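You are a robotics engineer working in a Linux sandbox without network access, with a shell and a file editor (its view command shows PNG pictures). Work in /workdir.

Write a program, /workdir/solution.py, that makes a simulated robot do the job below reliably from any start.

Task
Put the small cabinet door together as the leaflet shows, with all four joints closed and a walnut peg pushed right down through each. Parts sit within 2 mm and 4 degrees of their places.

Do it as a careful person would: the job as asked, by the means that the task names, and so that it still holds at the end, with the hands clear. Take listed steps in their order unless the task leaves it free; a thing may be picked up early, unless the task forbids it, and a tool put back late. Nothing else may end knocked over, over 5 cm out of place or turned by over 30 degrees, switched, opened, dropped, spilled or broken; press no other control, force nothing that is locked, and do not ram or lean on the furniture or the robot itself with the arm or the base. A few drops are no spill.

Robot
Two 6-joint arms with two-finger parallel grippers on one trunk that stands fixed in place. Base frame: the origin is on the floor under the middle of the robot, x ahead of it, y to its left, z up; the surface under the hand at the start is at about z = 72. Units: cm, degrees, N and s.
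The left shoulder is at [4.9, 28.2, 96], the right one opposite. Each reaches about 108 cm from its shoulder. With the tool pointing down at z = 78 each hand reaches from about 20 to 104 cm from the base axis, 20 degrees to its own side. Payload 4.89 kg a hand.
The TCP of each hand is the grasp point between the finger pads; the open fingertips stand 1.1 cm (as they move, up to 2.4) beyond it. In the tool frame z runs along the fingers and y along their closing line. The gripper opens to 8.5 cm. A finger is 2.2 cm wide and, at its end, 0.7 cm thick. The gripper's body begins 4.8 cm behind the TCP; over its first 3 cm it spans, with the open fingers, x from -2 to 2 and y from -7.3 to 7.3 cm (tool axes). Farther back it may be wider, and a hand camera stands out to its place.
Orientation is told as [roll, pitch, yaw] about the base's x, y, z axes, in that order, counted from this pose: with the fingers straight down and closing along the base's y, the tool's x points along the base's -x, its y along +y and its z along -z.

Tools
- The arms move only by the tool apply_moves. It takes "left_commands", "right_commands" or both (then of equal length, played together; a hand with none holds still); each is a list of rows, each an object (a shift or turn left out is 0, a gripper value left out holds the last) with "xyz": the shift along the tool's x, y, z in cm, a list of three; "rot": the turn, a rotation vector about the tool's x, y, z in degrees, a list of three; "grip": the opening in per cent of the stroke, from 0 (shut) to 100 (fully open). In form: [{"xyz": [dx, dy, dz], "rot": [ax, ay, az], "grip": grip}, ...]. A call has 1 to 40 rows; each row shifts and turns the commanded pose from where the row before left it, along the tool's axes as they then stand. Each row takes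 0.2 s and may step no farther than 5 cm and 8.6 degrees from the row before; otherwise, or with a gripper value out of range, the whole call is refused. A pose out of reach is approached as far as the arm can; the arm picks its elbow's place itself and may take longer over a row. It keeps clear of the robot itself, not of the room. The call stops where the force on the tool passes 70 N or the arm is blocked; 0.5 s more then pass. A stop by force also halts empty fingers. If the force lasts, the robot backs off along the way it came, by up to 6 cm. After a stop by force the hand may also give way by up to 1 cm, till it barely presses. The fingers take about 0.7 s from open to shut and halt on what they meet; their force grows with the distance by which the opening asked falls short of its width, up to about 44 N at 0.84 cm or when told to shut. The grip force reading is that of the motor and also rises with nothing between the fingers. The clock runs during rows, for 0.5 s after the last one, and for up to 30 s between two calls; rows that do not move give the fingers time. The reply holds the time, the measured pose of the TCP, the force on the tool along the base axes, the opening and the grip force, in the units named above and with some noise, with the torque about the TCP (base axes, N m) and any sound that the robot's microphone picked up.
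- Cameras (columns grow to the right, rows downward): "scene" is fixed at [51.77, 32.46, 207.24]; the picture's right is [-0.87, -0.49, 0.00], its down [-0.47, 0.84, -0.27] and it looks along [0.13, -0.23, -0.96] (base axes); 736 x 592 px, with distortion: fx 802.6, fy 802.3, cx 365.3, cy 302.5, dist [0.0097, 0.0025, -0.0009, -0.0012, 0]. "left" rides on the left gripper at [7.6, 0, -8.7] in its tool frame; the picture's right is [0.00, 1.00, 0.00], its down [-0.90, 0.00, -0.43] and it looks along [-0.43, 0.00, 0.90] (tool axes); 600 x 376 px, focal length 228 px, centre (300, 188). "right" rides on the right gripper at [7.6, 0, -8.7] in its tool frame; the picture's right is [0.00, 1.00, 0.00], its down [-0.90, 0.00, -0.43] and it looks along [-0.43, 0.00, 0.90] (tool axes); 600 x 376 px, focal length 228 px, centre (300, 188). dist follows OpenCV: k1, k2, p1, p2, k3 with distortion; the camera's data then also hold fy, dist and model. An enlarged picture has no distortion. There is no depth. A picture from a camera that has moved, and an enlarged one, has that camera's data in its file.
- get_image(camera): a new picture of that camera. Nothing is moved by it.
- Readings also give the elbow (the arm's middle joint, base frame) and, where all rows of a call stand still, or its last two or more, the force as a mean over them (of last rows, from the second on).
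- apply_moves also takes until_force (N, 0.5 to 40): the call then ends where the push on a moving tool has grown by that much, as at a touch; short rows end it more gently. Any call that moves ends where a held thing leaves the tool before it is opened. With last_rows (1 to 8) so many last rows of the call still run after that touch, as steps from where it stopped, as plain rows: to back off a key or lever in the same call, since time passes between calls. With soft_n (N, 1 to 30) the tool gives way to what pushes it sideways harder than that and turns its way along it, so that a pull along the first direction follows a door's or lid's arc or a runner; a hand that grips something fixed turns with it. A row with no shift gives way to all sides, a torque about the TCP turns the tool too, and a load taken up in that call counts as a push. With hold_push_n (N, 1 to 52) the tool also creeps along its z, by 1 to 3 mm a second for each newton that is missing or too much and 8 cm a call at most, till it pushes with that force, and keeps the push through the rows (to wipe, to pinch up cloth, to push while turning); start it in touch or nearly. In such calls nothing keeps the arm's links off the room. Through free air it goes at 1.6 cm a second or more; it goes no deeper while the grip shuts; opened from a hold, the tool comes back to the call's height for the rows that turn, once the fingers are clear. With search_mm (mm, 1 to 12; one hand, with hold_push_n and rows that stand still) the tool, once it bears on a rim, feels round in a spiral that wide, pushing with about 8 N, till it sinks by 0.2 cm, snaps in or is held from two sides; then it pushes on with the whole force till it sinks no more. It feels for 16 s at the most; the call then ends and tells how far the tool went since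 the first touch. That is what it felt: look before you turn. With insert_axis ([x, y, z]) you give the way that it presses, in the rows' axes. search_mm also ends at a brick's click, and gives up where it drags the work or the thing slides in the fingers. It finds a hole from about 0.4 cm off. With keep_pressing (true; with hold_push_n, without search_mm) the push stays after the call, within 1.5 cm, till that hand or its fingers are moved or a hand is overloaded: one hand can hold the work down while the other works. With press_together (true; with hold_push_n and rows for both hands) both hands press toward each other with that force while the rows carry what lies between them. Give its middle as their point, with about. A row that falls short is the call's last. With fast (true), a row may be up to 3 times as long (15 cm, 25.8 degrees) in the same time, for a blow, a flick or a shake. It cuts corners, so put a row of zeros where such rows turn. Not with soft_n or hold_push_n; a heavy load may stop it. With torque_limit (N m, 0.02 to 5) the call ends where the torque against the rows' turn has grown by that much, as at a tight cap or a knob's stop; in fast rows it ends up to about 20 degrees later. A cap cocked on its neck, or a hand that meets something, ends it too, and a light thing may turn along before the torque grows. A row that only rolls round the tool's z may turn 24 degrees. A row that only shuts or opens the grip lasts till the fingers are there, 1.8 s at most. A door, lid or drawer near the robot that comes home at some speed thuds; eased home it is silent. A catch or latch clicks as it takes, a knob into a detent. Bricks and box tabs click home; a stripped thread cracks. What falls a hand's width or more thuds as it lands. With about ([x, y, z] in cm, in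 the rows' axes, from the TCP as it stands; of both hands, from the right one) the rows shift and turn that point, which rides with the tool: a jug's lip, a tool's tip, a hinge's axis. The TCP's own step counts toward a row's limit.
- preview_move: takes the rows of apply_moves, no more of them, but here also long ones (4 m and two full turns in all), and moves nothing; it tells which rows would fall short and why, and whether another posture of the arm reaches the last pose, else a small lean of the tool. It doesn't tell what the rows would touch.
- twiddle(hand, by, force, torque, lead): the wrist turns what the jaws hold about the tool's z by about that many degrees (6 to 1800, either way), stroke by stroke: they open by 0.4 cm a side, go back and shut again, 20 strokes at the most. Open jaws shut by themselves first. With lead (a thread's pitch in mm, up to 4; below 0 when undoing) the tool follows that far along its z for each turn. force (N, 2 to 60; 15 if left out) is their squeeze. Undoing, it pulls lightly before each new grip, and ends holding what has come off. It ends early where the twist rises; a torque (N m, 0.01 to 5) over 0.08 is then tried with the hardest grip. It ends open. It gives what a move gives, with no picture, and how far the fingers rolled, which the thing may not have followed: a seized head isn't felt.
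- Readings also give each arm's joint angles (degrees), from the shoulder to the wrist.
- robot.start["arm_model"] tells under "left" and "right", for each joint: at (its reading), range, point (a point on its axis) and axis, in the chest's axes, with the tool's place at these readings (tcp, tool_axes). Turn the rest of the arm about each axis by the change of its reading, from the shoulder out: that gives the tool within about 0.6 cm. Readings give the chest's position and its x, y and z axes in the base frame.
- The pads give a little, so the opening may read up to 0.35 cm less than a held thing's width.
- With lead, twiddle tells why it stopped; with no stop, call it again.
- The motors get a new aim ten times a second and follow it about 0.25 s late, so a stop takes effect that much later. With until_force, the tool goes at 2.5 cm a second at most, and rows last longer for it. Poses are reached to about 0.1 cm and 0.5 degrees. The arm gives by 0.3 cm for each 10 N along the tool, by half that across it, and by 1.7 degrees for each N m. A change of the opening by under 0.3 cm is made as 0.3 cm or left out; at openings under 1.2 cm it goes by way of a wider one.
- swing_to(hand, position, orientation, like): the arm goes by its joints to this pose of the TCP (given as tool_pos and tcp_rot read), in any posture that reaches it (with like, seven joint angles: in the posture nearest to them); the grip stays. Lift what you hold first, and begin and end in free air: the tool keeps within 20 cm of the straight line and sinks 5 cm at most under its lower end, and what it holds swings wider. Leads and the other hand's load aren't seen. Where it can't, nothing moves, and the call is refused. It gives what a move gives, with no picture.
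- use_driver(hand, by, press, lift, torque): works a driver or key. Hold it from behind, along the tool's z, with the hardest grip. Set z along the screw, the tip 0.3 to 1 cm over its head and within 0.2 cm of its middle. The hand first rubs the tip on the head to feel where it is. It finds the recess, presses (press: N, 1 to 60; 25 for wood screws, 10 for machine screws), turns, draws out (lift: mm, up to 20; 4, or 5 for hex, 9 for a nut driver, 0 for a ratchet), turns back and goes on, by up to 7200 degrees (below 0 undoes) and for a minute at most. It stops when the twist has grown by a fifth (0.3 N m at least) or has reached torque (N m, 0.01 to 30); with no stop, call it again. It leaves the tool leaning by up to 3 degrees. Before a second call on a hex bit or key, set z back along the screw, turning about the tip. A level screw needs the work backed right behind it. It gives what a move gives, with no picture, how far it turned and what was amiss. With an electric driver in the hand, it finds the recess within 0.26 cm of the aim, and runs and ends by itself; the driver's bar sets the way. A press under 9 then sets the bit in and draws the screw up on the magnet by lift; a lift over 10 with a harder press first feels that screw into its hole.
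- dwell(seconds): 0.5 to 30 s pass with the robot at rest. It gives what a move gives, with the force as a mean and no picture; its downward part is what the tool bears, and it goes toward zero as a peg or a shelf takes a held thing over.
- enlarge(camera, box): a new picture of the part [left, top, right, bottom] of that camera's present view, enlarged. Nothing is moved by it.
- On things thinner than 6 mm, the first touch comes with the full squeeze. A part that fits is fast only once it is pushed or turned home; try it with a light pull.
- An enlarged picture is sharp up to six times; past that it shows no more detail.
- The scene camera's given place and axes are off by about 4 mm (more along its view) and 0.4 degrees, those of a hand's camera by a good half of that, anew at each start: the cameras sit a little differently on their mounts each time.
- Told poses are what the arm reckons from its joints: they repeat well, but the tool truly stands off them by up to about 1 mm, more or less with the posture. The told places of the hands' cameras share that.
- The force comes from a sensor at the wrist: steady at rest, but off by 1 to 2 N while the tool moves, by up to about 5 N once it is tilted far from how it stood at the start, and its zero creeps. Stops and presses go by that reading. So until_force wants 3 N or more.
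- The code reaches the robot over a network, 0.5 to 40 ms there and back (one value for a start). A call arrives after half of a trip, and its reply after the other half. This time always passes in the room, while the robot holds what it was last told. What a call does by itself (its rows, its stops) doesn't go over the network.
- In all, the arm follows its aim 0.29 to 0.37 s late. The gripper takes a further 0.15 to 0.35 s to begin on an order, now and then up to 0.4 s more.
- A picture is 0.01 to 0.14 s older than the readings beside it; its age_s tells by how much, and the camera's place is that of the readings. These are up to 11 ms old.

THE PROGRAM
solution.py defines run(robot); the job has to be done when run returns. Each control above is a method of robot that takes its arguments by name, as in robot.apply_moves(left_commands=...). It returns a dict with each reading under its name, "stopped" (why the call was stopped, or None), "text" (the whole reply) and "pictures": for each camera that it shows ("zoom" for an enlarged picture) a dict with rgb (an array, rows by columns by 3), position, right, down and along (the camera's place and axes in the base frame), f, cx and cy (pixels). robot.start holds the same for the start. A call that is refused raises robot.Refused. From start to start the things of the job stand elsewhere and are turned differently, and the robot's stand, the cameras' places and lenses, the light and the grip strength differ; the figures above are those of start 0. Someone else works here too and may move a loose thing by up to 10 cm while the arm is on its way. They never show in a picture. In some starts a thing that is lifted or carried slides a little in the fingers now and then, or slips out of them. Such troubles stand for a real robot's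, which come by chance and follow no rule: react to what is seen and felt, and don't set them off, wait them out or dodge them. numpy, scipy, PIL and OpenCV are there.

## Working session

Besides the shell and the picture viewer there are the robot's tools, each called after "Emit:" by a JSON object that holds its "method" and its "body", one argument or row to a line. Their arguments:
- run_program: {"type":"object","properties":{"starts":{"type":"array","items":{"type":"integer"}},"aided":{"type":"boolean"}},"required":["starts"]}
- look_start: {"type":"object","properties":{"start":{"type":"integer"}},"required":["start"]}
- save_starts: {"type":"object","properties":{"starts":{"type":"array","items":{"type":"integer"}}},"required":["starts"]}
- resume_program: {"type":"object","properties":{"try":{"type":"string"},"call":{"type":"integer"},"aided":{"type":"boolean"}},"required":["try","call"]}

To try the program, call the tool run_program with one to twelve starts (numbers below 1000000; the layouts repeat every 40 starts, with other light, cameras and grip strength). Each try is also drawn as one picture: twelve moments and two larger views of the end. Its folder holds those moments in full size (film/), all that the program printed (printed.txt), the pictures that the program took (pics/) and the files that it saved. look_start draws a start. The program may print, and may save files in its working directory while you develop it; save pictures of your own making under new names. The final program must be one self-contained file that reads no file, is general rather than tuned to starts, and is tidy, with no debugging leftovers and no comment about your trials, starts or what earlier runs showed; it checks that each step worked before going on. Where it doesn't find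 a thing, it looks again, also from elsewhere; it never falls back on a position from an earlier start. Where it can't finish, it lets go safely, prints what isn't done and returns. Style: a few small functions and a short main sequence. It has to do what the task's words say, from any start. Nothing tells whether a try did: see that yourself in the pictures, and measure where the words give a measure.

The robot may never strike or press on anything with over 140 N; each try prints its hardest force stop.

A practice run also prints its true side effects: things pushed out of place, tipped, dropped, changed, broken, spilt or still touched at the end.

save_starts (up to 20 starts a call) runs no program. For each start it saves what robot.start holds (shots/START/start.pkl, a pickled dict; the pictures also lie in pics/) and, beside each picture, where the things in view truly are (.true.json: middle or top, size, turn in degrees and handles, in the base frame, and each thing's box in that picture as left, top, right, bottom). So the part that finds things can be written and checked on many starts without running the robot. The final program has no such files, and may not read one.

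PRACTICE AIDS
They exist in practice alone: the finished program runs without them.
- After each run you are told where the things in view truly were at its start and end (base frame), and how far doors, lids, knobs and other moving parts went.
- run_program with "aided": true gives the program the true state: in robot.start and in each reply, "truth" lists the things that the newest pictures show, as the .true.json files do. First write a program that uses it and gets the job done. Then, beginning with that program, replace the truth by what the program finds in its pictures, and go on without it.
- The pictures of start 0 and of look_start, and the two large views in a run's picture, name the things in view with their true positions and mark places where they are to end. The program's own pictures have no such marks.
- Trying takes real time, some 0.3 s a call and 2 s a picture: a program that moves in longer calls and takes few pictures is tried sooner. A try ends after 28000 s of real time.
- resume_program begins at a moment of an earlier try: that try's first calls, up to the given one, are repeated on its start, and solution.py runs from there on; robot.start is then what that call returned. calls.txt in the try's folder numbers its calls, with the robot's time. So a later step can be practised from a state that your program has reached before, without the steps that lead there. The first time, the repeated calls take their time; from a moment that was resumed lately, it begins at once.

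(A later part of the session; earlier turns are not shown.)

```bash
cd /workdir; cat src/f_bench.py src/g_handle.py
```

```text
# ---------------------------------------------------------------- the bench, and getting about over it

TOP = spanned((0, 200), (-150, 150), (0, BENCH - 0.2))      # a little low, since fingertips may all but touch it
WALL_AND_SHELF = [spanned((-90, 90), (39, 60), (0, 90)), spanned((-52, 52), (21, 40), (55, 70)),
                  spanned((-52, 52), (31, 40), (43, 55))]
NEAR_EDGE = spanned((-90, 90), (-90, -26), (-1, 3))
SIDESTEPS = [(0, 0)] + [(-length * np.cos(angle), length * np.sin(angle))
                        for length in (16, 7) for angle in np.radians(range(0, 360, 45))]
STEEP = ((0, 17), (0, 28), (-15, 36), (-25, 46), (-38, 58))     # the hand's pitch, and the lean of its gaze
SLANTED = ((0, 40), (-15, 45), (-30, 52))
FIRST_LOOK = ((57, 20, 109, 0), (68, 20, 107, -25)), ((-30, -16), (-24, 6), (-4, -8)), (0, 30, -30), 36
SECOND_LOOK = ((64, 6, 104, -12), (62, 36, 104, -15)), ((-44, -8), (-14, -24), (-12, -4), (-10, 6)), (-60, 60, -30, 30, 0), 30


class Bench:
    def __init__(self, robot):
        self.hands = [Hand(robot, "left"), Hand(robot, "right")]
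        self.fence = self.leaflet = None
        self.loose = []             # parts, pegs and the peg block
        self.door = []              # the parts that are fitted, in their order
        self.pegs = {}              # the pegs that are set, by joint
        self.pressed = set()        # the joints whose pegs were felt to be right down

    def things(self):
        fixed = [thing for thing in (self.fence, self.leaflet) if thing]
        return fixed + self.door + list(self.pegs.values()) + self.loose

    def obstacles(self, *leave_out):
        solids = [TOP] + solids_of(self.things(), *leave_out)
        if self.leaflet:
            solids += placed(self.fence.pose, WALL_AND_SHELF)
            solids += [(pose, half + 0.7) for pose, half in solids_of([self.leaflet])]
        return solids

    def at_fence(self):
        """The place of the first stile."""
        return frame(z=0.9 - FENCE.half[2]) @ self.fence.pose @ frame(y=-FENCE.half[1] - STILE.half[1])

    def origin(self):
        return self.door[0].pose if self.door else self.at_fence()


def nearest_hand(bench, pose):
    return min(bench.hands, key=lambda hand: apart(hand.rest, pose))


def raised(pose, height):
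    return frame(z=max(0, height - pose[2, 3])) @ pose


def poses_along(hand, way):
    return [way[0]] + [pose for a, b in zip(way, way[1:]) for pose in hand.between(a, b, 2.0)]


def way_is_free(hand, way, obstacles):
    poses = poses_along(hand, way)
    if not all(hand.reaches(pose, 81.2, 174) for pose in poses[1:]):
        return False
    load = solids_of([hand.load]) if hand.load else []
    return clearance([s for pose in poses for s in hand.solids(pose, hand.opening) + placed(pose, load)],
                     obstacles) > 1.2


def way_cost(bench, hand, way):
    """A little for its length, and more for each stretch on which the load is over other things or near the edge."""
    cost = 0.15 * sum(apart(a, b) for a, b in zip(way, way[1:]))
    if hand.load:
        below = solids_of(bench.things()) + placed(bench.fence.pose, [NEAR_EDGE])
        for pose in poses_along(hand, way):
            pose = pose @ hand.load.pose
            cost += 2 * (clearance(placed(frame(z=MIDDLE - pose[2, 3]) @ pose, hand.load.shape.solids), below) < 1)
    return cost


def travel(bench, hand, goal):
    """Go to the goal by a low and free way, and feel the way down to it. Returns whether it met something."""
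    for other in bench.hands:
        if other is not hand and bench.leaflet and goal is not hand.rest and apart(other.pose, other.rest) > 1:
            travel(bench, other, other.rest)
    sidesteps = SIDESTEPS if hand.load and apart(hand.pose, goal) > 3 else SIDESTEPS[:2]
    choices, obstacles = [], bench.obstacles()
    for out, back in itertools.product(sidesteps, repeat=2):
        way = [hand.pose] + [frame(*s) @ pose for s, pose in ((out, hand.pose), (back, goal)) if any(s)] + [goal]
        cost = way_cost(bench, hand, way)
        choices += [(cost + 0.6 * height, height, way) for height in (76, 78, 80, 82, 85, 89, 95)]
    for _, height, way in sorted(choices, key=lambda choice: choice[0]):
        way = [raised(pose, height) for pose in way]
        if way_is_free(hand, way, obstacles):
            if hand.load: note('way', hand.load.shape.name, height, len(way), way_cost(bench, hand, way) - 0.15 * sum(apart(a, b) for a, b in zip(way, way[1:])), way_cost(bench, hand, [way[0], way[-1]]) - 0.15 * apart(way[0], way[-1]), sum(apart(a, b) for a, b in zip(way, way[1:])))
            if hand.move(*way):
                raise Setback("the hand was stopped on its way")
            return way[-1][2, 3] > goal[2, 3] and hand.move(goal, step=0.3, until_force=5)
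    raise Setback("there is no free way for the hand")


def fits(hand, pose, opening, obstacles, margin):
    return hand.reaches(pose) and clearance(hand.solids(pose, opening), obstacles) > margin


def viewpoint(bench, hand, target, yaw, distance, gazes=STEEP, turns=(0, 30, -30, 60, -60, 100, -100, 140, -140, 180)):
    """A pose from which the hand's camera sees the target, facing as near to the yaw as it can."""
    obstacles = bench.obstacles()
    for turn, (pitch, lean) in itertools.product(turns, gazes):
        eye = frame(*target, yaw + turn, -lean) @ frame(z=distance, pitch=lean + pitch)
        pose = eye @ frame(*-CAMERA)
        if fits(hand, pose, WIDE, obstacles, 1.6) and not hidden([target], eye[:3, 3], solids_of([bench.leaflet]))[0]:
            return pose
    return None


def look(bench, hand, pose, points=None):
    if pose is None:
        raise Setback("there is no place to look from")
    travel(bench, hand, pose)
    hand.grip(WIDE)
    return hand.picture(points)


def outline(things, margin):
    return np.vstack([apply(thing.pose, CORNERS * (thing.shape.half + margin)) for thing in things])


def overview(bench, stations, spots, turns, distance):
    """Pictures from above and, once the fence is known, of spots around it from closer by."""
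    pictures = []
    for hand in bench.hands:
        pictures += [look(bench, hand, frame(x, y * hand.sign, z, pitch=pitch)) for x, y, z, pitch in stations]
        for x, y in spots if bench.leaflet else ():
            target = apply(bench.fence.pose, (x * hand.sign, y, 0))
            pose = viewpoint(bench, hand, target, hand.arm(frame(*target))[0], distance, STEEP[1:], turns)
            pictures += [look(bench, hand, pose)] if pose is not None else []
    return pictures


def take_stock(bench, pictures):
    """Find the fence, the leaflet and everything that is loose. Returns whether nothing is missing."""
    fence = find_fence(pictures)
    leaflet = fence and find_leaflet(pictures, fence)
    if not leaflet:
        return False
    bench.fence, bench.leaflet, bench.loose = fence, leaflet, []
    allowed = region(fence.pose, (-59, 59), (-34, 34))
    wanted = [slot.shape for slot in SLOTS[len(bench.door):]] + [PANEL] + [PEG] * (4 - len(bench.pegs))
    for shape in wanted:
        finder = find_peg if shape is PEG else functools.partial(find_part, shape)
        thing = finder(pictures, bench.things(), allowed)
        bench.loose += [thing] if thing else []
    note_survey(bench)
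    return len(bench.loose) == len(wanted)


def survey(bench):
    pictures = overview(bench, *FIRST_LOOK)
    if not take_stock(bench, pictures):
        take_stock(bench, pictures + overview(bench, *SECOND_LOOK))
    if not bench.leaflet:
        raise Setback("the fence or the leaflet is not to be seen")


def presence(thing, pictures, solids):
    """At what share of its visible corners the thing's material shows."""
    spots = np.vstack([CORNERS[1::2] * (half - (0.5, 0.5, 0)) for _, half in thing.shape.solids])
    if thing.shape is PEG:
        spots = [(0, 0, -0.9), (0, 0, 0), (0, 0, 0.9)]
    points, values = apply(thing.pose, spots), []
    for picture in pictures:
        visible = picture.shows(points, [(pose, half + 0.2) for pose, half in solids])
        values += list(likeness(picture.at(points), thing.shape.material)[visible] > 0.3)
    note('there', thing.shape.name, np.array(values))
    return np.mean(values) if len(values) > 1 else 0.0


def track(bench, thing, pictures, doubt):
    """Bring the thing's pose up to date. Returns whether it is about where it was thought to be."""
    solids = solids_of(bench.things(), thing)
    freedom = peg_freedom(thing.pose) if thing.shape is PEG else FLAT * (1, 1, 1, 1, 1, 6 / thing.shape.half.max())
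    pose, support = fit(thing.shape, thing.pose, pictures, doubt * freedom, solids)
    note('track', thing.shape.name, support, offset(pose, thing.pose))
    needed = 0.45 if thing in bench.door[1:] else 0.7
    if support < 0.4 or presence(Thing(thing.shape, pose), pictures, solids) < needed:
        return False
    thing.pose = pose
    return True


def calibrate(bench, hand):
    """Find how the camera sits on its mount from views of one part from both sides and two heights."""
    parts = [thing for thing in bench.loose if thing.shape is not PEG]
    parts.sort(key=lambda part: apart(part.pose, hand.rest) - 8 * part.shape.half.max())
    for part, skew in itertools.product(parts, (0, 25, -25, 50, -50)):
        stations = [part.pose @ frame(yaw=turn + skew) @ frame(1, side, height) for turn, side, height in
                    ((90, 0, 26), (90, 6, 10), (90, -6, 10), (-90, 6, 10), (-90, -6, 10), (-90, 0, 26))]
        if all(fits(hand, pose, WIDE, bench.obstacles(), 1.6) for pose in stations):
            views = [(look(bench, hand, pose, outline([part], 1.5)), hand.pose) for pose in stations]
            hand.mount = mount_correction(part, views, solids_of(bench.things(), part))
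            return
    raise Setback("there is no part to check the camera on")


def mount_correction(part, views, solids):
    """The shift and turn of the camera that makes all views, each (picture, hand's pose), agree on the part."""
    def mount(values):
        return frame(*CAMERA) @ frame(*values[:6]) @ frame(*-CAMERA)

    def apparent(values, hand):
        return hand @ inverse(hand @ mount(values)) @ part.pose @ frame(values[6], values[7], 0, values[8])

    def misfit(values, seen):
        errors = [((picture.project(apply(apparent(values, hand), points)) - pixels) * across).sum(1)
                  for picture, hand, points, across, pixels in seen]
        return np.concatenate([*errors, values[:6] * (4, 4, 4, 10, 10, 10)])

    values = np.zeros(9)
    for doubt in (0.5, 0.25, 0.1):
        seen = []
        for picture, hand in views:
            pose = fit(part.shape, apparent(values, hand), [picture], doubt * np.array([1, 1, 0.7, 0, 0, 3]), solids)[0]
            pose = fit(part.shape, pose, [picture], (0.05, 0.05, 0.1, 0.3, 0.3, 0.3), solids)[0]
            points, across = visible_edges(part.shape, pose, picture, solids)
            seen.append((picture, hand, points, across, picture.project(apply(pose, points))))
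        values = least_squares(misfit, values, loss="soft_l1", args=[seen]).x
    note('mount', part.shape.name, values, np.sqrt(np.mean(misfit(values, seen) ** 2)))
    if np.sqrt(np.mean(misfit(values, seen) ** 2)) > 0.9:
        raise Setback("the views of the %s do not agree" % part.shape.name)
    return mount(values)


# ---------------------------------------------------------------- picking and placing

Grasp = collections.namedtuple("Grasp", "cost pose width opening")      # pose: the hand's, in the thing's frame


def corner_drop(pitch):
    """How far a corner of the fingertips lies below their middle when the hand leans."""
    return 1.1 * abs(np.sin(np.radians(pitch)))


def part_grasps(shape):
    """Grasps across the part's width: deep, upright and in the middle at best."""
    width, length = sorted(2 * shape.solids[0][1][:2])
    spots = [0] + [side * share * (length / 2 - 1.2) for share in (0.4, 0.8) for side in (-1, 1)]
    depths = [(0.35, 2.0, 0), (0.35, 0.9, 1)] + [(0.85, 0.6, 2), (1.35, 1.2, 4), (1.35, 0.5, 5)] * (shape is not PANEL)
    pitches = (0, -12, 12, -25, 25, -35, 35)
    for spot, turn, pitch, (height, play, cost) in itertools.product(spots, (0, 180), pitches, depths):
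        tips = frame(spot, 0, height - 0.9 + corner_drop(pitch) * (height < 0.5 or 0.5), turn, pitch)
        yield Grasp(cost + 0.4 * abs(spot) + abs(pitch) / 8 + (pitch > 0),
                    frame(yaw=90 * (shape is RAIL)) @ tips @ frame(z=fingertip(width)), width, width + play)


def peg_grasps(pose):
    """Grasps by the peg's top. One that lies is taken aslant, so that a quarter turn stands it up."""
    lift = frame(z=fingertip(0.95))
    if upright(pose):
        return [Grasp(abs(pitch) / 6 + (opening < 3), frame(0, 0, 0.4 + corner_drop(pitch) / 2, turn, pitch) @ lift,
                      0.95, opening)
                for turn in range(0, 360, 30) for pitch in (0, -12, -25, -36, -45, 36, 50) for opening in (3.0, 1.8)]
    return [Grasp((65 - pitch) / 6, frame(roll=end) @ frame(-0.42, 0, 0.9, pitch=pitch) @ frame(x=1.1) @ lift, 0.95, 2.6)
            for end in (0, 180) for pitch in (65, 58)]


def strain(hand, pose):
    """A small cost for a long reach and a twisted wrist."""
    return np.linalg.norm(pose[:3, 3] - hand.shoulder) / 25 + (hand.arm(pose)[1] / 140) ** 2


def holds(bench, thing, *ignored):
    """The ways (cost, hand, grasp) to take the thing where it is, the best first."""
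    obstacles = bench.obstacles(thing, *ignored)
    grasps = peg_grasps(thing.pose) if thing.shape is PEG else part_grasps(thing.shape)
    ways = [(grasp.cost + strain(hand, thing.pose @ grasp.pose), hand, grasp)
            for grasp, hand in itertools.product(grasps, bench.hands)
            if fits(hand, thing.pose @ grasp.pose, grasp.opening, obstacles, 0.08 + 0.05 * grasp.opening / grasp.width)]
    return sorted(ways, key=lambda way: way[0])


def plan(bench, thing, goals, ways):
    """The best (hand, grasp, goal) to bring the thing to one of the goals, or None."""
    obstacles = bench.obstacles(thing)
    choices = [(cost + strain(hand, goal @ grasp.pose), hand, grasp, goal)
               for (cost, hand, grasp), goal in itertools.product(ways, goals)]
    for _, hand, grasp, goal in sorted(choices, key=lambda choice: choice[0]):
        if hand.reaches(goal @ grasp.pose, 79) and fits(hand, goal @ grasp.pose, grasp.width + RELEASE, obstacles, 0.1):
            return hand, grasp, goal
    return None


def find_again(bench, hand, thing, yaw, doubt=0.25):
    """Look closely at the thing from where it is about to be taken."""
    pose = viewpoint(bench, hand, thing.pose[:3, 3], yaw, 16 + 0.6 * thing.shape.half.max())
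    if not track(bench, thing, [look(bench, hand, pose, outline([thing], 6 * doubt))], doubt):
        raise Setback("the %s is not where it was" % thing.shape.name)


def settle(hand, goal):
    for _ in range(2):
        miss = inverse(goal) @ hand.pose
        if np.linalg.norm(miss[:3, 3]) > 0.05 or abs(miss[:3, :3] - np.eye(3)).max() > 0.005:
            hand.move(goal, until_force=5)
    note('settled', (inverse(goal) @ hand.pose)[:3, 3], offset(hand.pose, goal)[2])


def take(bench, hand, thing, grasp):
    goal = thing.pose @ grasp.pose
    hand.grip(grasp.opening)
    if travel(bench, hand, goal) and hand.pose[2, 3] > goal[2, 3] + 0.25:
        raise Setback("the fingers met something on the way to the %s" % thing.shape.name)
    settle(hand, goal)
    hand.squeeze(grasp.width)
    note('took', thing.shape.name, hand.opening)
    if abs(hand.opening - grasp.width + 0.1) > 0.3:
        hand.grip(grasp.opening)
        raise Setback("the fingers missed the %s" % thing.shape.name)
    miss = inverse(goal) @ hand.pose
    centred = goal @ frame(y=miss[1, 3], yaw=yaw_of(miss)) @ inverse(grasp.pose)
    if thing.shape is PEG:
        centred = centred @ frame(yaw=yaw_of(grasp.pose))
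    hand.load, hand.pickup = Thing(thing.shape, inverse(hand.pose) @ centred), centred
    bench.loose.remove(thing)


def see_load(hand, picture):
    """Find how the held thing lies in the fingers: as it was taken, or slid between the pads."""
    shape, axes = hand.load.shape, abs(hand.load.pose[:3, :3].T)
    fits = [fit(shape, hand.pose @ hand.load.pose, [picture], np.r_[axes @ shift, axes @ turn])
            for shift, turn in (((0.15, 0.08, 0.02), (0.3, 0.3, 0.1)),
                                ((0.5, 0.08, 0.4), (0.3, 15 / shape.half.max(), 0.1)))]
    for p, s in fits: note('held', shape.name, s, (inverse(hand.pose) @ p)[:3, 3] - hand.load.pose[:3, 3], Rotation.from_matrix((inverse(hand.pose @ hand.load.pose) @ p)[:3, :3]).as_rotvec(degrees=True), picture.n)
    pose, support = fits[shape is not PEG and fits[1][1] > fits[0][1] + 0.12]
    if support < 0.3:
        raise Setback("the %s does not lie well in the fingers" % shape.name)
    hand.load.pose = inverse(hand.pose) @ pose


def let_go(bench, hand, thing):
    """Open the fingers and enter the thing where it has been left."""
    pose = hand.pose @ hand.load.pose
    thing.pose, hand.load = frame(*pose[:2, 3], BENCH + thing.shape.half[2], yaw_of(pose)), None
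    bench.loose.append(thing)
    hand.grip(hand.opening + RELEASE)


def fetch(bench, thing, hand, grasp, goal):
    """Take the thing. Returns the goal, turned as the hand has come to hold a round thing."""
    note('FETCH', thing.shape.name, hand.side, 'cost', grasp.cost, thing.pose[:2, 3], '->', goal[:2, 3])
    find_again(bench, hand, thing, yaw_of(thing.pose @ grasp.pose))
    take(bench, hand, thing, grasp)
    return goal @ frame(yaw=yaw_of(grasp.pose) * (thing.shape is PEG))


def carry(bench, thing, hand, grasp, goal):
    goal = fetch(bench, thing, hand, grasp, goal)
    travel(bench, hand, frame(z=1.5) @ goal @ inverse(hand.load.pose))
    see_load(hand, hand.picture(outline([Thing(thing.shape, hand.pose @ hand.load.pose)], 1.2)))
    down = goal @ inverse(hand.load.pose)
    hand.move(frame(z=1.2) @ down, frame(z=0.03) @ down, step=0.3, until_force=5)
    let_go(bench, hand, thing)


WORKSPACE = spanned((-15, 15), (-18, 2), (-1, 3))


def free_spots(bench, thing):
    """Poses on the bare bench, clear of the door's place and of other things, the nearest first."""
    taken = solids_of(bench.things(), thing) + placed(bench.at_fence(), [WORKSPACE])
    turns = (0,) if thing.shape is PEG else (0, 30, -30, 60, -60, 90)
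    spots = [frame(*apply(bench.at_fence(), (x, y, 0))[:2], BENCH + thing.shape.half[2], yaw_of(thing.pose) + turn)
             for x in range(-45, 46, 3) for y in range(-27, 1, 3) for turn in turns]
    spots.sort(key=lambda spot: apart(spot, thing.pose) + abs(offset(spot, thing.pose)[2]) / 20)
    for margin, spot in itertools.product((3.2, 2.2), spots):
        corners = apply(inverse(bench.fence.pose) @ spot, CORNERS * thing.shape.half)
        if (corners[:, 1].min() > -32.5 and apart(spot, thing.pose) > 4
                and any(hand.reaches(frame(*spot[:3, 3], 0), 76) for hand in bench.hands)
                and clearance(placed(spot, thing.shape.solids), taken) > margin):
            yield spot


def alike(shape, pose):
    """The poses in which a thing of that shape looks the same."""
    if shape is PEG:
        return [pose @ frame(yaw=turn, roll=end) for turn in range(0, 360, 30) for end in (0, 180)]
    return [pose, pose @ frame(yaw=180)] if shape is PANEL else [pose]


def direct_plan(bench, thing, goal):
    ways = [way for way in holds(bench, thing) if way[2].cost < 6] if upright(thing.pose) else []
    return plan(bench, thing, alike(thing.shape, goal), ways)


def shift(bench, thing, onward=None):
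    """Carry the thing to a free spot, best one from which it can go onward. Returns whether that could be done."""
    ways, choice = holds(bench, thing)[:24], None
    for spot in itertools.islice(free_spots(bench, thing), 150 * bool(ways)):
        option = plan(bench, thing, alike(PEG if thing.shape is PEG else PANEL, spot), ways)
        choice = option or choice
        if option and (onward is None or direct_plan(bench, Thing(thing.shape, spot), onward)):
            break
    if choice:
        carry(bench, thing, *choice)
    return bool(choice)


def free_slides(bench, part):
    """Shifts along the bench by which the part touches nothing and ends in the open."""
    others = solids_of(bench.things(), part)
    gap = min(1.0, clearance(solids_of([part]), others) - 0.05)
    for length, angle in itertools.product((5, 9, 13, 17), np.radians(np.arange(0, 360, 15))):
        way = [frame(d * np.cos(angle), d * np.sin(angle)) for d in range(1, length + 1, 2)]
        swept = [placed(step @ part.pose, part.shape.solids) for step in way]
        if clearance(swept[-1], others) > 2.2 and clearance(sum(swept, []), others) > gap:
            yield way[-1]


def rub(bench, hand, part, touch, slide):
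    """Press the shut fingertips on the part's top and draw it along the bench."""
    hand.grip(0)
    travel(bench, hand, frame(z=-0.2) @ touch)
    hand.move(frame(z=-0.35) @ touch, slide @ frame(z=-0.35) @ touch, step=0.5, until_force=35)
    note('rubbed', hand.force, hand.pose[:3, 3] - (slide @ touch)[:3, 3])
    part.pose = frame(*(hand.pose - touch)[:2, 3]) @ part.pose
    hand.move(frame(z=3) @ hand.pose)


def drag(bench, part):
    """Draw nearer a part that lies too far off to be taken. Returns whether there was a way to do so."""
    hand, obstacles = nearest_hand(bench, part.pose), bench.obstacles(part)
    slides = sorted(free_slides(bench, part), key=lambda slide: apart(slide @ part.pose, frame(*hand.shoulder)))
    heading = hand.arm(part.pose)[0]
    for slide, pitch in itertools.product(slides, (-15, -25, -33, -40, -47)):
        touch = frame(*-0.7 * unit(slide[:2, 3]), 0.9, heading, pitch) @ frame(1.1, 0, fingertip(0))
        start = frame(*part.pose[:3, 3]) @ touch
        if all(fits(hand, pose, 0, obstacles, 0.4) for pose in (start, slide @ start)):
            note('DRAG', part.shape.name, hand.side, pitch, part.pose[:2, 3], slide[:2, 3])
            find_again(bench, hand, part, heading)
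            rub(bench, hand, part, frame(*part.pose[:3, 3]) @ touch, slide)
            find_again(bench, hand, part, heading, 0.7)
            return True
    return False


def fingertips_on(bench, thing):
    """A hand, and its pose with the shut fingertips on the middle of the thing's top."""
    top = frame(*apply(thing.pose, (0, 0, thing.shape.half[2])))
    obstacles = bench.obstacles(thing)
    for pitch, hand in itertools.product((0, -12, -25), sorted(bench.hands, key=lambda h: apart(h.pose, top))):
        touch = top @ frame(yaw=hand.arm(top)[0], pitch=pitch) @ frame(z=fingertip(0))
        if fits(hand, touch, 0, obstacles, 0.2):
            return hand, touch
    raise Setback("the fingers cannot get at the top of the %s" % thing.shape.name)


def set_aside(bench, thing, onward=None):
    """Move the thing into the open; if it is hemmed in, move a neighbour instead."""
    gaps = {other: clearance(solids_of([other]), solids_of([thing])) for other in bench.loose}
    near = [other for other in sorted(gaps, key=gaps.get) if other is not thing and other.shape is not BLOCK and gaps[other] < 8]
    if shift(bench, thing, onward):
        return
    if thing.shape is not PEG and not holds(bench, thing, *near) and drag(bench, thing):
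        return
    if not any(shift(bench, other) for other in near):
        raise Setback("the %s cannot be moved" % thing.shape.name)


def plan_for(bench, thing, goal):
    """A plan to bring the thing to the goal; it is set down in the open first if need be."""
    for _ in range(6):
        choice = direct_plan(bench, thing, goal)
        if choice:
            return choice
        set_aside(bench, thing, goal)
    raise Setback("no way is found to bring the %s to its place" % thing.shape.name)
```

```bash
cd /workdir; cat src/h_door.py src/i_pegs.py src/j_main.py
```

```text
# ---------------------------------------------------------------- the door

# A part is put down `entry` cm short of its place, slid in the fingers until `held` cm short, then pushed home.
Slot = collections.namedtuple("Slot", "name shape pose entry held")
SLOTS = [Slot("first stile", STILE, frame(), 3.0, None),
         Slot("left rail", RAIL, frame(-9.6, -4), 3.8, -0.3),
         Slot("right rail", RAIL, frame(9.6, -4, yaw=180), 3.8, -0.3),
         Slot("panel", PANEL, frame(0, -4), 9.0, 2.7),
         Slot("second stile", STILE, frame(0, -8, yaw=180), 3.9, 1.75)]
JOINTS = [(stile, hole) for stile in (0, 4) for hole in STILE_HOLES]
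HOLE_FLOOR = BENCH + 0.3
DOOR_AREA = spanned((-14.5, 14.5), (-12.5, 1.7), (-1, 3))


def place_of(bench, slot, short=0.0):
    return bench.origin() @ frame(y=-short) @ slot.pose


def peg_place(bench, joint):
    """The pose of a peg that is pushed right down through the joint."""
    stile, hole = JOINTS[joint]
    return frame(*apply(bench.door[stile].pose, hole)[:2], HOLE_FLOOR + PEG.half[2])


def misplacement(bench, slot, part):
    """How far the part is to the side of its place, short of it, and turned."""
    x, y, yaw = offset(part.pose, bench.origin()) - offset(slot.pose, np.eye(4))
    return x, -y, wrap(yaw, 180 if slot.shape is PANEL else 360)


def in_lane(bench, slot, part):
    side, short, turn = misplacement(bench, slot, part)
    return abs(side) < 1.5 and -0.5 < short < slot.entry + 1.5 and abs(turn) < 8


def clear_way(bench, slot, part):
    """Set aside whatever lies where the door will be, or in the lane by which the part goes in."""
    half = slot.shape.half + (2.7 if slot.shape is RAIL else 1.5, 3.0, 1)
    way = placed(bench.origin(), [DOOR_AREA]) + [(place_of(bench, slot, slot.entry), half)]
    for _ in range(12):
        blockers = [thing for thing in bench.loose if thing is not part and thing.shape is not BLOCK
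                    and clearance(solids_of([thing]), way) < 0]
        if not blockers:
            return
        set_aside(bench, min(blockers, key=lambda thing: thing.shape is not PEG))


def groove_darkness(rail, picture, solids):
    return darkness(rail, [(1.9, y, 0.1) for y in (-1.6, -0.8, 0, 0.8, 1.6)], [(0, 0, 0.5), (0, 0, -0.7)],
                    [picture], solids)


def find_groove(bench, rail):
    """Look at a rail's sides and turn its pose so that the groove faces +x."""
    for _ in range(2):
        seen = {}
        for turn in (0, 180):
            yaw = yaw_of(rail.pose) + turn + 180
            views = [(hand, viewpoint(bench, hand, rail.pose[:3, 3], yaw, 20, SLANTED, (0, 25, -25, 45, -45)))
                     for hand in sorted(bench.hands, key=lambda hand: apart(hand.rest, rail.pose))]
            for hand, pose in [view for view in views if view[1] is not None][:1]:
                picture = look(bench, hand, pose, outline([rail], 1.5))
                if not track(bench, rail, [picture], 0.25):
                    raise Setback("the rail is not where it was")
                seen[turn] = groove_darkness(rail.pose @ frame(yaw=turn), picture, solids_of(bench.things(), rail))
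        note('groove', seen)
        lead = seen.get(0, 0.15) - seen.get(180, 0.15)
        if abs(lead) > 0.12:
            rail.pose = rail.pose @ frame(yaw=180 * (lead < 0))
            return
        set_aside(bench, rail)
    raise Setback("the rail's groove is not to be seen")


def inspect(bench, hand, part=None):
    """Look at the door, and at the part that lies before it. A part that has left the door counts as loose again."""
    unseen = bench.door + [part] * bool(part)
    fitted = {thing: (slot, misplacement(bench, slot, thing)[1]) for slot, thing in zip(SLOTS[1:], bench.door[1:])}
    points = outline(unseen + [Thing(STILE, bench.origin())], 1.2)
    target = (points.min(0) + points.max(0)) / 2
    for turn, doubt in ((90, 0.25), (45, 0.4), (135, 0.6)):
        picture = look(bench, hand, viewpoint(bench, hand, target, yaw_of(bench.origin()) + turn, 24), points)
        for thing in list(unseen):
            if thing in fitted:
                thing.pose = place_of(bench, *fitted[thing])
            if track(bench, thing, [picture], 0.12 if thing in fitted else doubt):
                unseen.remove(thing)
        if not unseen:
            for joint, peg in bench.pegs.items():
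                peg.pose = peg_place(bench, joint)
            note_door(bench, part)
            return
    while bench.door and bench.door[-1] in unseen and not bench.pegs:
        bench.door.pop()
    raise Setback("a %s of the door is not where it was" % unseen[0].shape.name)


def slide_in(bench, slot, part):
    """Line the part up with its joints and slide it into them along the bench, if the fingers can get at it."""
    twin = min(alike(slot.shape, np.eye(4)), key=lambda t: abs(offset(part.pose, place_of(bench, slot) @ t)[2]))
    ways = [way for way in holds(bench, part) if abs(way[2].pose[:2, 3]).max() < 1.3]
    choice = plan(bench, part, [place_of(bench, slot, slot.held) @ twin], ways)
    if not choice:
        return
    hand, grasp, _ = choice
    inspect(bench, hand, part)
    take(bench, hand, part, grasp)
    entry, near, end = (place_of(bench, slot, short) @ twin @ inverse(hand.load.pose)
                        for short in (slot.entry, slot.entry - 0.8, slot.held))
    hand.move(entry, step=0.4, until_force=25)
    hand.move(near, step=0.4, until_force=5)
    settle(hand, near)
    hand.move(end, step=0.15, until_force=12)
    note('slid', slot.name, hand.side, grasp.cost, (inverse(end) @ hand.pose)[:3, 3], hand.force)
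    let_go(bench, hand, part)


def push(bench, slot, part, side=0.0):
    """Push the part toward the fence with the sides of the fingers, until it stops."""
    opening = 0.0 if slot.shape is RAIL or side else 8.0
    rear = bench.origin() @ frame(*offset(part.pose, bench.origin())[:2]) @ frame(side, -slot.shape.half[1])
    distance = misplacement(bench, slot, part)[1] - 0.05
    if slot.shape is not PANEL:         # the panel floats in its grooves, all else goes as far as it can
        distance += 0.7 - offset(bench.origin(), bench.at_fence())[1]
    for pitch, hand in itertools.product((0, -10, -20), sorted(bench.hands, key=lambda h: apart(h.rest, rear))):
        start, end = (rear @ frame(0, y - 1.1, -0.6 - pitch / 55, 90, pitch) @ frame(z=fingertip(opening))
                      for y in (-0.8, distance))
        if fits(hand, start, opening, bench.obstacles(), 0.2) and hand.reaches(end):
            hand.move(raised(hand.pose, 80))
            hand.grip(opening)
            if travel(bench, hand, start):
                raise Setback("the fingers met something behind the %s" % slot.name)
            hand.move(end, step=0.12, until_force=14)
            moved = min(offset(hand.pose, start)[0] - 0.8, misplacement(bench, slot, part)[1])
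            note('pushed', slot.name, hand.side, pitch, offset(hand.pose, end), hand.force)
            part.pose = bench.origin() @ frame(y=max(moved, 0)) @ inverse(bench.origin()) @ part.pose
            hand.move(hand.pose @ frame(x=-0.7))
            return hand
    raise Setback("the fingers cannot get behind the %s" % slot.name)


def fault(bench, slot, part):
    """How far the part is from sitting in its place, at the worse of its ends."""
    side, short, turn = misplacement(bench, slot, part)
    if slot is SLOTS[0]:
        _, gap, turn = offset(part.pose, bench.at_fence())
        return max(-gap, abs(turn) / 6) / 2 if len(bench.door) == 1 else 0.0
    if slot.shape is PANEL:
        return np.hypot(side, short)
    return short + 9.6 * abs(np.radians(turn)) * (slot.shape is STILE)


def centre_panel(bench, slot, panel):
    """The panel floats in its grooves, and is drawn to their middle."""
    hand, touch = fingertips_on(bench, panel)
    rub(bench, hand, panel, touch, frame(*(place_of(bench, slot) - panel.pose)[:2, 3]))
    return hand


def close_joints(bench, hand):
    """Push until all parts so far are seen to sit in their places."""
    for attempt, tolerance in enumerate((0.12, 0.14, 0.16, 0.18, 0.19)):
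        inspect(bench, hand)
        unseated = [(slot, part) for slot, part in zip(SLOTS, bench.door) if fault(bench, slot, part) > tolerance]
        if not unseated:
            return
        slot, part = min(unseated, key=lambda pair: pair[0].shape is PANEL)
        note('unseated', slot.name, fault(bench, slot, part))
        if slot.shape is PANEL:
            hand = centre_panel(bench, slot, part)
        elif len(bench.door) == len(SLOTS):
            turn = misplacement(bench, SLOTS[-1], bench.door[-1])[2]
            hand = push(bench, SLOTS[-1], bench.door[-1], -9.6 * np.sign(turn) * (attempt > 0))
        else:
            hand = push(bench, slot, part)
    if not bench.pegs:
        bench.door.pop()
    raise Setback("the %s does not go home" % slot.name)


def choose(bench, shape, place):
    things = [thing for thing in bench.loose if thing.shape is shape]
    if not things:
        raise Setback("no loose %s is to be seen" % shape.name)
    return min(things, key=lambda thing: apart(thing.pose, place) + 100 * (not upright(thing.pose)))


def fit_part(bench, slot):
    note('SLOT', slot.name, LOG['time'])
    part = choose(bench, slot.shape, place_of(bench, slot, slot.entry))
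    clear_way(bench, slot, part)
    if slot.shape is RAIL:
        find_groove(bench, part)
    if not in_lane(bench, slot, part):
        carry(bench, part, *plan_for(bench, part, place_of(bench, slot, slot.entry)))
    hand = nearest_hand(bench, part.pose)
    if slot.held is None:
        inspect(bench, hand, part)
    else:
        slide_in(bench, slot, part)
        if misplacement(bench, slot, part)[1] > slot.held + 0.6:
            raise Setback("the %s does not enter" % slot.name)
    if slot.shape is not RAIL:
        hand = push(bench, slot, part)
    bench.loose.remove(part)
    bench.door.append(part)
    close_joints(bench, hand)


# ---------------------------------------------------------------- the pegs

def aim_peg(bench, hand, joint, goal):
    """See the held peg and the hole in one picture; return the hand's pose with the peg right down in the hole."""
    stile = bench.door[JOINTS[joint][0]]
    picture = hand.picture(np.vstack([outline([Thing(PEG, hand.pose @ hand.load.pose)], 0.8),
                                      outline([Thing(PEG, goal)], (2.5, 2.5, 0))]))
    see_load(hand, picture)
    held = Thing(PEG, hand.pose @ hand.load.pose)
    pose, support = fit(STILE, stile.pose, [picture], (0.17, 0.17, 0, 0, 0, 0.1), solids_of(bench.things() + [held], stile))
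    note('hole', support, offset(pose, stile.pose))
    return frame(*apply(pose, JOINTS[joint][1])[:2], goal[2, 3], yaw_of(held.pose)) @ inverse(hand.load.pose)


def sink_peg(hand, down):
    """Lower the peg into its hole by feel. Returns whether it got into the tenon."""
    hand.move(frame(z=1.9) @ down, until_force=5)
    settle(hand, frame(z=1.9) @ down)
    hand.move(frame(z=-0.2) @ down, step=0.1, until_force=6)
    note('sunk', hand.pose[:3, 3] - down[:3, 3], hand.force)
    if 0.2 < hand.pose[2, 3] - down[2, 3] < 1.2:
        hand.move(frame(z=-0.2) @ down, step=0.1, until_force=22)
        note('sunk harder', hand.pose[:3, 3] - down[:3, 3], hand.force)
    return hand.pose[2, 3] - down[2, 3] < 0.8


def press_peg(bench, joint):
    """Press on the peg's top with shut fingers, and feel that it is right down."""
    hand, touch = fingertips_on(bench, bench.pegs[joint])
    travel(bench, hand, frame(z=2) @ touch)
    hand.grip(0)
    for force in (18, 40):
        hand.move(frame(z=-force / 18) @ touch, step=0.12, until_force=force)
        height = hand.pose[2, 3] - touch[2, 3]
        note('pressed', height, hand.force)
        if height < 0.2:
            break
    hand.move(frame(z=2) @ touch)
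    if height < -0.5:
        del bench.pegs[joint]
    if not -0.5 < height < 0.3:
        raise Setback("a peg is not right down in its hole")
    bench.pressed.add(joint)


def set_peg(bench, joint):
    note('PEG', joint, LOG['time'])
    peg = choose(bench, PEG, peg_place(bench, joint))
    hand, grasp, goal = plan_for(bench, peg, peg_place(bench, joint))
    goal = fetch(bench, peg, hand, grasp, goal)
    for _ in range(3):
        travel(bench, hand, goal @ frame(1.3, 0, 2.8) @ inverse(hand.load.pose))
        if sink_peg(hand, aim_peg(bench, hand, joint, goal)):
            break
    else:
        raise Setback("a peg does not enter its hole")
    let_go(bench, hand, peg)
    bench.loose.remove(peg)
    peg.pose, bench.pegs[joint] = peg_place(bench, joint), peg


# ---------------------------------------------------------------- the job

def free_hands(bench):
    """Put back whatever is held and lift the hands off the bench."""
    for hand in bench.hands:
        with contextlib.suppress(Setback):
            if hand.load:
                travel(bench, hand, frame(z=1) @ hand.pickup @ inverse(hand.load.pose))
        if hand.load:
            height, hand.load = (hand.pose @ hand.load.pose)[2, 3] - hand.pickup[2, 3], None
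            hand.move(frame(z=-height) @ hand.pose, step=0.3, until_force=5)
            hand.grip(hand.opening + RELEASE)
        hand.move(raised(hand.pose, 83))


def build(bench):
    if not all(hand.mount is not None for hand in bench.hands):
        survey(bench)
        for hand in bench.hands:
            if hand.mount is None:
                calibrate(bench, hand)
    if bench.door:
        with contextlib.suppress(Setback):
            inspect(bench, nearest_hand(bench, bench.origin()))
    survey(bench)
    while len(bench.door) < len(SLOTS):
        fit_part(bench, SLOTS[len(bench.door)])
    for joint in range(len(JOINTS)):
        if joint not in bench.pegs:
            set_peg(bench, joint)
        if joint not in bench.pressed:
            press_peg(bench, joint)
    close_joints(bench, nearest_hand(bench, bench.origin()))


def still_to_do(bench):
    jobs = ["fitting the " + slot.name for slot in SLOTS[len(bench.door):]]
    jobs += ["pegging joint %d" % (joint + 1) for joint in range(len(JOINTS)) if joint not in bench.pressed]
    return ", ".join(jobs) or "seeing all parts in their places"


def run(robot):
    bench, setbacks = Bench(robot), collections.Counter()
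    while max(setbacks.values(), default=0) < PATIENCE:
        try:
            build(bench)
            print("The door is together and pegged.")
            break
        except (Setback, robot.Refused) as setback:
            print("Setback:", setback)
            setbacks[still_to_do(bench)] += 1
            free_hands(bench)
    else:
        print("Not done:", still_to_do(bench))
    for hand in bench.hands:
        with contextlib.suppress(Setback):
            hand.move(raised(hand.pose, 83))
            travel(bench, hand, hand.rest)
```

```bash
cd /workdir; cat tmp/t24.py; echo ------; cat tmp/lib.py; echo ------; cat tmp/z_notes.py; echo -----; cat tmp/x_drop.py; echo ----; cat tmp/mk.sh tmp/lg.sh tmp/sub.py; ls runs | tail -40
```

```text
from lib import *
import io,time
class R: pass
for r in sys.argv[1:]:
    D=load(f'runs/{r}/data.pkl');S=pickle.load(open(f'runs/{r}/state.pkl','rb'))
    i,j=(int([l for l in open(f'runs/{r}/log.txt') if k in l][0].split()[-1]) for k in('The first of','The second'))
    T={tuple(o['centre']):o for d in D[i:] for o in d['truth'] if 'walnut' in o['name']}
    for P in (D[i:j],D[i:]):
        P=[pic_of(d) for d in P]
        known=[Thing(FENCE,S['fence']),Thing(LEAFLET,S['leaflet'])]+[Thing(s.shape,p) for s,p in zip(SLOTS,S['door'])]+[Thing(BLOCK,p) for n,p in S['loose'] if 'block' in n]
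        print(r,len(P));t=time.time()
        for k in range(5):
            o=io.StringIO()
            with contextlib.redirect_stdout(o): p=find_peg(P,known,region(S['fence'],(-59,59),(-34,34)))
            if p is None: print(o.getvalue().rstrip(),'none');break
            known.append(p);q=min(T.values(),key=lambda q:np.linalg.norm(q['centre']-p.pose[:3,3]))
            print(o.getvalue().rstrip(),p.pose[:3,3]-q['centre'],q['centre'][2])
        print('   ',round(time.time()-t,1),'s')
------
import glob,sys
sys.path.insert(0,'/workdir/tmp')
for _f in sorted(glob.glob('/workdir/src/*.py')): exec(compile(open(_f).read(),_f,'exec'),globals())
from data import load,grid
import pickle
np.set_printoptions(precision=2,suppress=True,linewidth=200)
def hpose(d): p=d['pose']; return frame(p[0],p[1],p[2],p[5],p[4],p[3])
def draw(rgb,pic,things,scale=1,gam=.7,solids=()):
    im=(255*(rgb/255.)**gam).astype('u1')
    im=cv2.resize(im,None,fx=scale,fy=scale,interpolation=cv2.INTER_CUBIC)
    for t in things:
        e=t.shape.edges;eye=apply(inverse(t.pose),pic.eye);v=unit(eye-e[:,:3]);a=(v*e[:,6:9]).sum(1)>0;b=(v*e[:,9:12]).sum(1)>0
        k=np.where(e[:,12]>0,a^b,a|b);P=apply(t.pose,e[k,:3])
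        if t.shape is not PEG: P=P[~hidden(P,pic.eye,solids_of([t]))]
        P=P[pic.shows(P,solids)]
        for u in (pic.project(P)+.5)*scale-.5: cv2.circle(im,(int(round(u[0]*16)),int(round(u[1]*16))),10,(0,255,255),-1,cv2.LINE_AA,4)
    return im
exec(open('/workdir/tmp/z_notes.py').read())
def pic_of(d,mount='own'):
    m=d['mount'] if isinstance(mount,str) else mount
    H=d['H'];return Picture(d['pic'],np.eye(4) if m is None else H@m@inverse(H),placed(H,finger_solids(d['opening'])))
------
def note(*a): print('   .',*[round(float(x),2) if isinstance(x,(float,np.floating)) else x for x in a])
def note_reply(hand,reply):
    if reply['stopped']: print('      STOP',hand.side,reply['stopped'][:70],hand.pose[:3,3],hand.force)
    if 'reach' in reply['text']: print('      REACH',[l for l in reply['text'].split('\n') if 'reach' in l])
    extra=[l for l in reply['text'].split('\n') if any(w in l for w in ('sound','heard','thud','click','slip','left the'))]
    if extra: print('      TEXT',extra)
    LOG['time']=reply['time']
LOG={'pics':[],'time':0}
def note_picture(hand,data,picture):
    d=dict(data);d['rgb']=cv2.imencode('.png',d['rgb'])[1]
    LOG['pics'].append(dict(side=hand.side,H=hand.pose,opening=hand.opening,mount=hand.mount,pic=d,truth=LOG.get('truth'),time=LOG['time']))
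    picture.n=len(LOG['pics'])-1
np.set_printoptions(precision=2,suppress=True,linewidth=200)
NAMES={'stile':'stile','rail':'rail','panel':'panel','peg':'walnut','peg block':'block'}
def true_error(t):
    T=[o for o in LOG.get('all',{}).values() if NAMES.get(t.shape.name,'?') in o['name']]
    if not T: return ''
    o=min(T,key=lambda o:np.hypot(*(o['centre'][:2]-t.pose[:2,3])))
    return np.r_[t.pose[:3,3]-o['centre'],wrap(yaw_of(t.pose)-o['yaw'],360 if t.shape is STILE else 180)*(t.shape is not PEG)]
def note_survey(bench):
    print('SURVEY fence',bench.fence.pose[:2,3],round(yaw_of(bench.fence.pose),2),'leaflet',offset(bench.leaflet.pose,bench.fence.pose))
    for t in bench.loose: print('     ',t.shape.name,t.pose[:3,3],round(yaw_of(t.pose)),true_error(t))
    LOG['all']={}
def note_door(bench,part):
    print('   DOOR',offset(bench.origin(),bench.at_fence()),*[np.array(misplacement(bench,s,p)) for s,p in zip(SLOTS,bench.door+[part]*bool(part))][(1 if bench.door else 0):])
class Spy:
    def __init__(s,r): s.r=r;s.start=r.start;s.Refused=r.Refused
    def __getattr__(s,k):
        def f(**kw):
            out=getattr(s.r,k)(**kw)
            if k=='enlarge' and 'truth' in out:
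                LOG['truth']=out['truth'];LOG.setdefault('all',{}).update({(o['name'],tuple(o['centre'])):o for o in out['truth']})
            return out
        return f
-----
def dump(b):
    import pickle
    pickle.dump(dict(mounts=[h.mount for h in b.hands],fence=b.fence.pose,leaflet=b.leaflet.pose,door=[t.pose for t in b.door],pegs=list(b.pegs),pressed=b.pressed,loose=[(t.shape.name,t.pose) for t in b.loose]),open('state.pkl','wb'))
def run(robot):
    b=Bench(robot)
    global set_peg
    class Done(Exception): pass
    def set_peg(*a): raise Done()
    for k in range(8):
        try: build(b)
        except Done: break
        except Setback as e: print('Setback:',e);free_hands(b)
    r=np.random.default_rng(int(b.fence.pose[0,3]*1e4))
    pegs=[t for t in b.loose if t.shape is PEG]
    for k,p in enumerate(pegs):
        try:
            h,g,goal=plan_for(b,p,peg_place(b,2));fetch(b,p,h,g,goal)
            O=b.origin();y=r.uniform(-8,0)
            if k==0: a,e=(22,y-5),(r.uniform(-8,4),y)
            if k==1: x=r.uniform(-9,0);a,e=(x,-18),(x,r.uniform(-13,-10.5))
            if k==2: a,e=(19,y),(r.uniform(12.3,14.5),y)
            if k==3: x=r.uniform(0,9);a,e=(x,-18),(x,r.uniform(-9,-2))
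            A,E=(frame(*apply(O,(*q,0))[:2],0) for q in (a,e))
            def at(P):
                H=h.pose.copy();H[:2,3]=P[:2,3];H[2,3]=80;return H
            travel(b,h,at(A));h.load=None
            if k==0:
                poses=[h.pose]+h.between(h.pose,at(E),2.5)
                rows=[{"xyz":(TOOL_AXES*(inverse(u)@v)[:3,3]).tolist()} for u,v in zip(poses,poses[1:])]
                rows[-5]['grip']=40;h.send(rows)
            else:
                d=unit((E-A)[:3,3]);T=np.eye(4);T[:3,:3]=Rotation.from_rotvec(np.cross((0,0,1),d)*r.uniform(8,20)+d*r.uniform(-8,8),degrees=True).as_matrix()
                H=at(E);H[:3,:3]=T[:3,:3]@H[:3,:3]
                h.move(H);h.grip(3.5)
            h.move(raised(h.pose,85))
        except Setback as e: print('Setback',e);free_hands(b)
    inspect(b,b.hands[1]);dump(b)
    print('The first of the survey',len(LOG['pics']))
    P=overview(b,*FIRST_LOOK);print('The second',len(LOG['pics']));P+=overview(b,*SECOND_LOOK);take_stock(b,P)
    for h in b.hands: travel(b,h,h.rest)
----
#!/bin/bash
cd /workdir; cat src/*.py tmp/z_notes.py "$@" tmp/z_wrap.py > solution.py; python3 -m pyflakes solution.py 2>/dev/null | head; python3 -c "import solution"; rm -rf __pycache__
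#!/bin/bash
grep -v -E '^   \. (there|fence|leaflet|stile|rail|panel|peg|view) ' /workdir/runs/$1/log.txt | grep -v -E '^      (stile|rail|panel|peg)' | cut -c1-170
def sub(f,a,b):
    f='/workdir/'+f;s=open(f).read();assert s.count(a)==1,(f,a,s.count(a));open(f,'w').write(s.replace(a,b))
def cut(f,a,b,new):
    f='/workdir/'+f;s=open(f).read();i=s.index(a);j=s.index(b,i+1) if b else len(s);open(f,'w').write(s[:i]+new+s[j:])
009_start9
010_start12
011_start1
011_start13
011_start17
012_start13
013_start13
013_start4
014_start1
014_start13
014_start5
015_start1
016_start0
016_start22
016_start26
016_start9
017_start13
017_start7
018_start13
018_start7
019_start10
019_start11
019_start12
019_start14
019_start15
019_start16
019_start2
019_start3
019_start4
019_start6
019_start7
019_start8
020_start10
020_start11
020_start14
020_start17
020_start18
020_start19
020_start20
020_start22
```

```bash
cd /workdir; cat tmp/sim.py; echo ------; cat tmp/t7.py; echo -----; cat tmp/t25.py; df -h . | tail -1
```

```text
exec(open('/workdir/tmp/lib.py').read())
import time,io,traceback
LAY=pickle.load(open('tmp/layouts.pkl','rb'))
SH={'door stile':STILE,'door rail':RAIL,'raised panel':PANEL,'walnut peg':PEG,'peg block':BLOCK}
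def layout(s):
    f,l,T=LAY[s%30];r=np.random.default_rng(s)
    th=[Thing(SH[o['name']],frame(*o['centre'],o['yaw'])) for o in T if o['name'] in SH]
    fence,leaf=Thing(FENCE,f),Thing(LEAFLET,l)
    if s>=30:   # scatter further
        for t in r.permutation(th):
            if t.shape is BLOCK or t.pose[2,3]>74: continue
            for k in range(50):
                d=r.uniform(0,10);a=r.uniform(0,7)
                p=frame(t.pose[0,3]+d*np.cos(a),t.pose[1,3]+d*np.sin(a),t.pose[2,3],r.uniform(-180,180))
                c=apply(inverse(f)@p,CORNERS*t.shape.half)
                if clearance(placed(p,t.shape.solids),solids_of(th+[fence,leaf],t))>1.5 and c[:,1].min()>-33 and np.hypot(*p[:2,3])<max(100,np.hypot(*t.pose[:2,3])) and (inverse(l)@p)[1,3]<max(-6,(inverse(l)@t.pose)[1,3]):
                    t.pose=p;break
    return fence,leaf,th
class R:
    class Refused(Exception):pass
    def __init__(s,n): s.start=pickle.load(open(f'shots/{n%30}/start.pkl','rb'))
def send(self,rows,**o):
    W['calls']+=1
    for r in rows:
        if 'grip' in r:
            self.opening=r['grip']*WIDE/100
            if r['grip']==0 and W.get('w'): self.opening=W.pop('w')
        else:
            m=np.eye(4);m[:3,3]=TOOL_AXES*r['xyz'];m[:3,:3]=Rotation.from_rotvec(TOOL_AXES*r['rot'],degrees=True).as_matrix()
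            self.pose=self.pose@m
            if not self.reaches(self.pose,81.4,175): W['far']+=1
    return False
Hand.send=send
class P: n=0
def picture(self,points=None): W['pics']+=1;return P()
Hand.picture=picture
_take=take
def take(bench,hand,thing,grasp): W['w']=grasp.width;W['takes']+=1;_take(bench,hand,thing,grasp)
def see_load(h,p):pass
def track(bench,t,p,d):
    if t.shape is RAIL and (t in bench.door or True) and bench.door:
        x,y,yaw=offset(t.pose,bench.origin())
        if abs(abs(x)-9.6)<.1 and -4<y<-3.6: t.pose=bench.origin()@frame(x,-4,0,yaw)
    if t.shape is PANEL and t in bench.door: t.pose=place_of(bench,SLOTS[3])
    return True
def find_fence(p): return W['fence']
def find_leaflet(p,f): return W['leaf']
def find_part(shape,p,known,a):
    c=[t for t in W['things'] if t not in known and (t.shape is shape or shape is PANEL and t.shape is BLOCK)]
    return c[0] if c else None
def find_peg(p,known,a): return find_part(PEG,p,known,a)
def mount_correction(*a): return np.eye(4)
def groove_darkness(rail,p,s):
    t=min((t for t in W['things'] if t.shape is RAIL),key=lambda t:apart(t.pose,rail))
    return .4 if abs(offset(rail,t.pose)[2])<90 else -.08
def aim_peg(bench,hand,joint,goal): return goal@inverse(hand.load.pose)
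_pp=press_peg
def press_peg(bench,joint):
    try:_pp(bench,joint)
    except Setback as e:
        if 'right down' not in str(e): raise
    bench.pegs[joint]=[t for t in W['things'] if t.shape is PEG and apart(t.pose,peg_place(bench,joint))<.5][0];bench.pressed.add(joint)
def note_survey(b):pass
def note_door(b,p):pass
def one(s,verbose=False):
    global W
    f,l,th=layout(s);W=dict(fence=f,leaf=l,things=th,calls=0,pics=0,far=0,takes=0)
    o=io.StringIO();t=time.time()
    with contextlib.redirect_stdout(o):
        try: run(R(s))
        except Exception: traceback.print_exc(file=o)
    L=o.getvalue().split('\n')
    print(s,'OK' if any('together' in x for x in L) else 'FAIL',{k:W[k] for k in('calls','pics','far','takes')},round(time.time()-t),dict(collections.Counter(x for x in L if x[:3] in('Set','Tra','Not'))),flush=True)
    WAYS.extend((x.split()[2],*map(float,x.split()[3:])) for x in L if x.startswith("   . way"))
    if verbose: print(o.getvalue())
PATIENCE=3;WAYS=[]
if __name__=='__main__':
    a=[int(x) for x in sys.argv[1:]]
    if len(a)==1: one(a[0],True)
    else:
        for s in range(*a): one(s)
    for n in ('stile','rail','panel','peg'):
        w=np.array([x[1:] for x in WAYS if x[0]==n])
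        if len(w): print(n,len(w),'height,points,exposed,straight exposed,length',w.mean(0),w.max(0))
------
exec(open('/workdir/tmp/lib.py').read())
def surveys(D):
    out=[];cur=[]
    for i,d in enumerate(D):
        if abs(d['pic']['f']-325.7)<1.5: cur.append(i)
        else:
            if len(cur)>=6: out.append(cur)
            cur=[]
    return out
def truths(D,I):
    T={}
    for i in I:
        for o in D[i]['truth'] or []: T[(o['name'],tuple(o['centre']))]=o
    return list(T.values())
if __name__=='__main__':
  for r in sys.argv[1:]:
    D=load(f'runs/{r}/data.pkl');I=surveys(D)[0];P=[pic_of(D[i]) for i in I];T=truths(D,I)
    print('==',r,I)
    with contextlib.redirect_stdout(None):
        fence=find_fence(P);known=[fence,find_leaflet(P,fence)];allowed=region(fence.pose,(-59,59),(-34,34))
        for sh in (STILE,RAIL,RAIL,PANEL,STILE,PANEL):
            t=find_part(sh,P,known,allowed);known+=[t] if t else []
    for k in range(6):
        t=find_peg(P,known,allowed)
        if t: known.append(t);print('        ',t.pose[:3,3],min(np.linalg.norm(t.pose[:3,3]-o['centre']) for o in T if 'walnut' in o['name']).round(2))
        else: break
-----
from lib import *
ims=[]
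for r,c in (('020_start11',(75.5,-13,75)),('020_start17',(80.9,8.6,75)),('020_start18',(73,4,74)),('020_start10',(74.5,-24.7,72.5))):
    D=load(f'runs/{r}/data.pkl')
    i,j=(int([l for l in open(f'runs/{r}/log.txt') if k in l][0].split()[-1]) for k in('The first of','The second'))
    a=[];b=[]
    for d in D[i:]:
        p=pic_of(d)
        if not p.shows(np.array([c],float))[0]: continue
        u=p.project(np.array([c],float))[0]
        f=lambda im:cv2.resize(cv2.getRectSubPix(im,(75,60),(float(u[0]),float(u[1]))),None,fx=2.4,fy=2.4,interpolation=cv2.INTER_CUBIC)
        a.append(f((255*(d['pic']['rgb']/255.)**.7).astype('u1')));b.append(f(np.uint8(255*np.dstack([likeness(p.colour,'walnut, not cherry')]*3))))
    z=np.zeros_like(a[0]);ims+=(a+[z]*10)[:10]+(b+[z]*10)[:10]
grid(ims,10)
/dev/vda        252G  3.8G   78G   5% /
```

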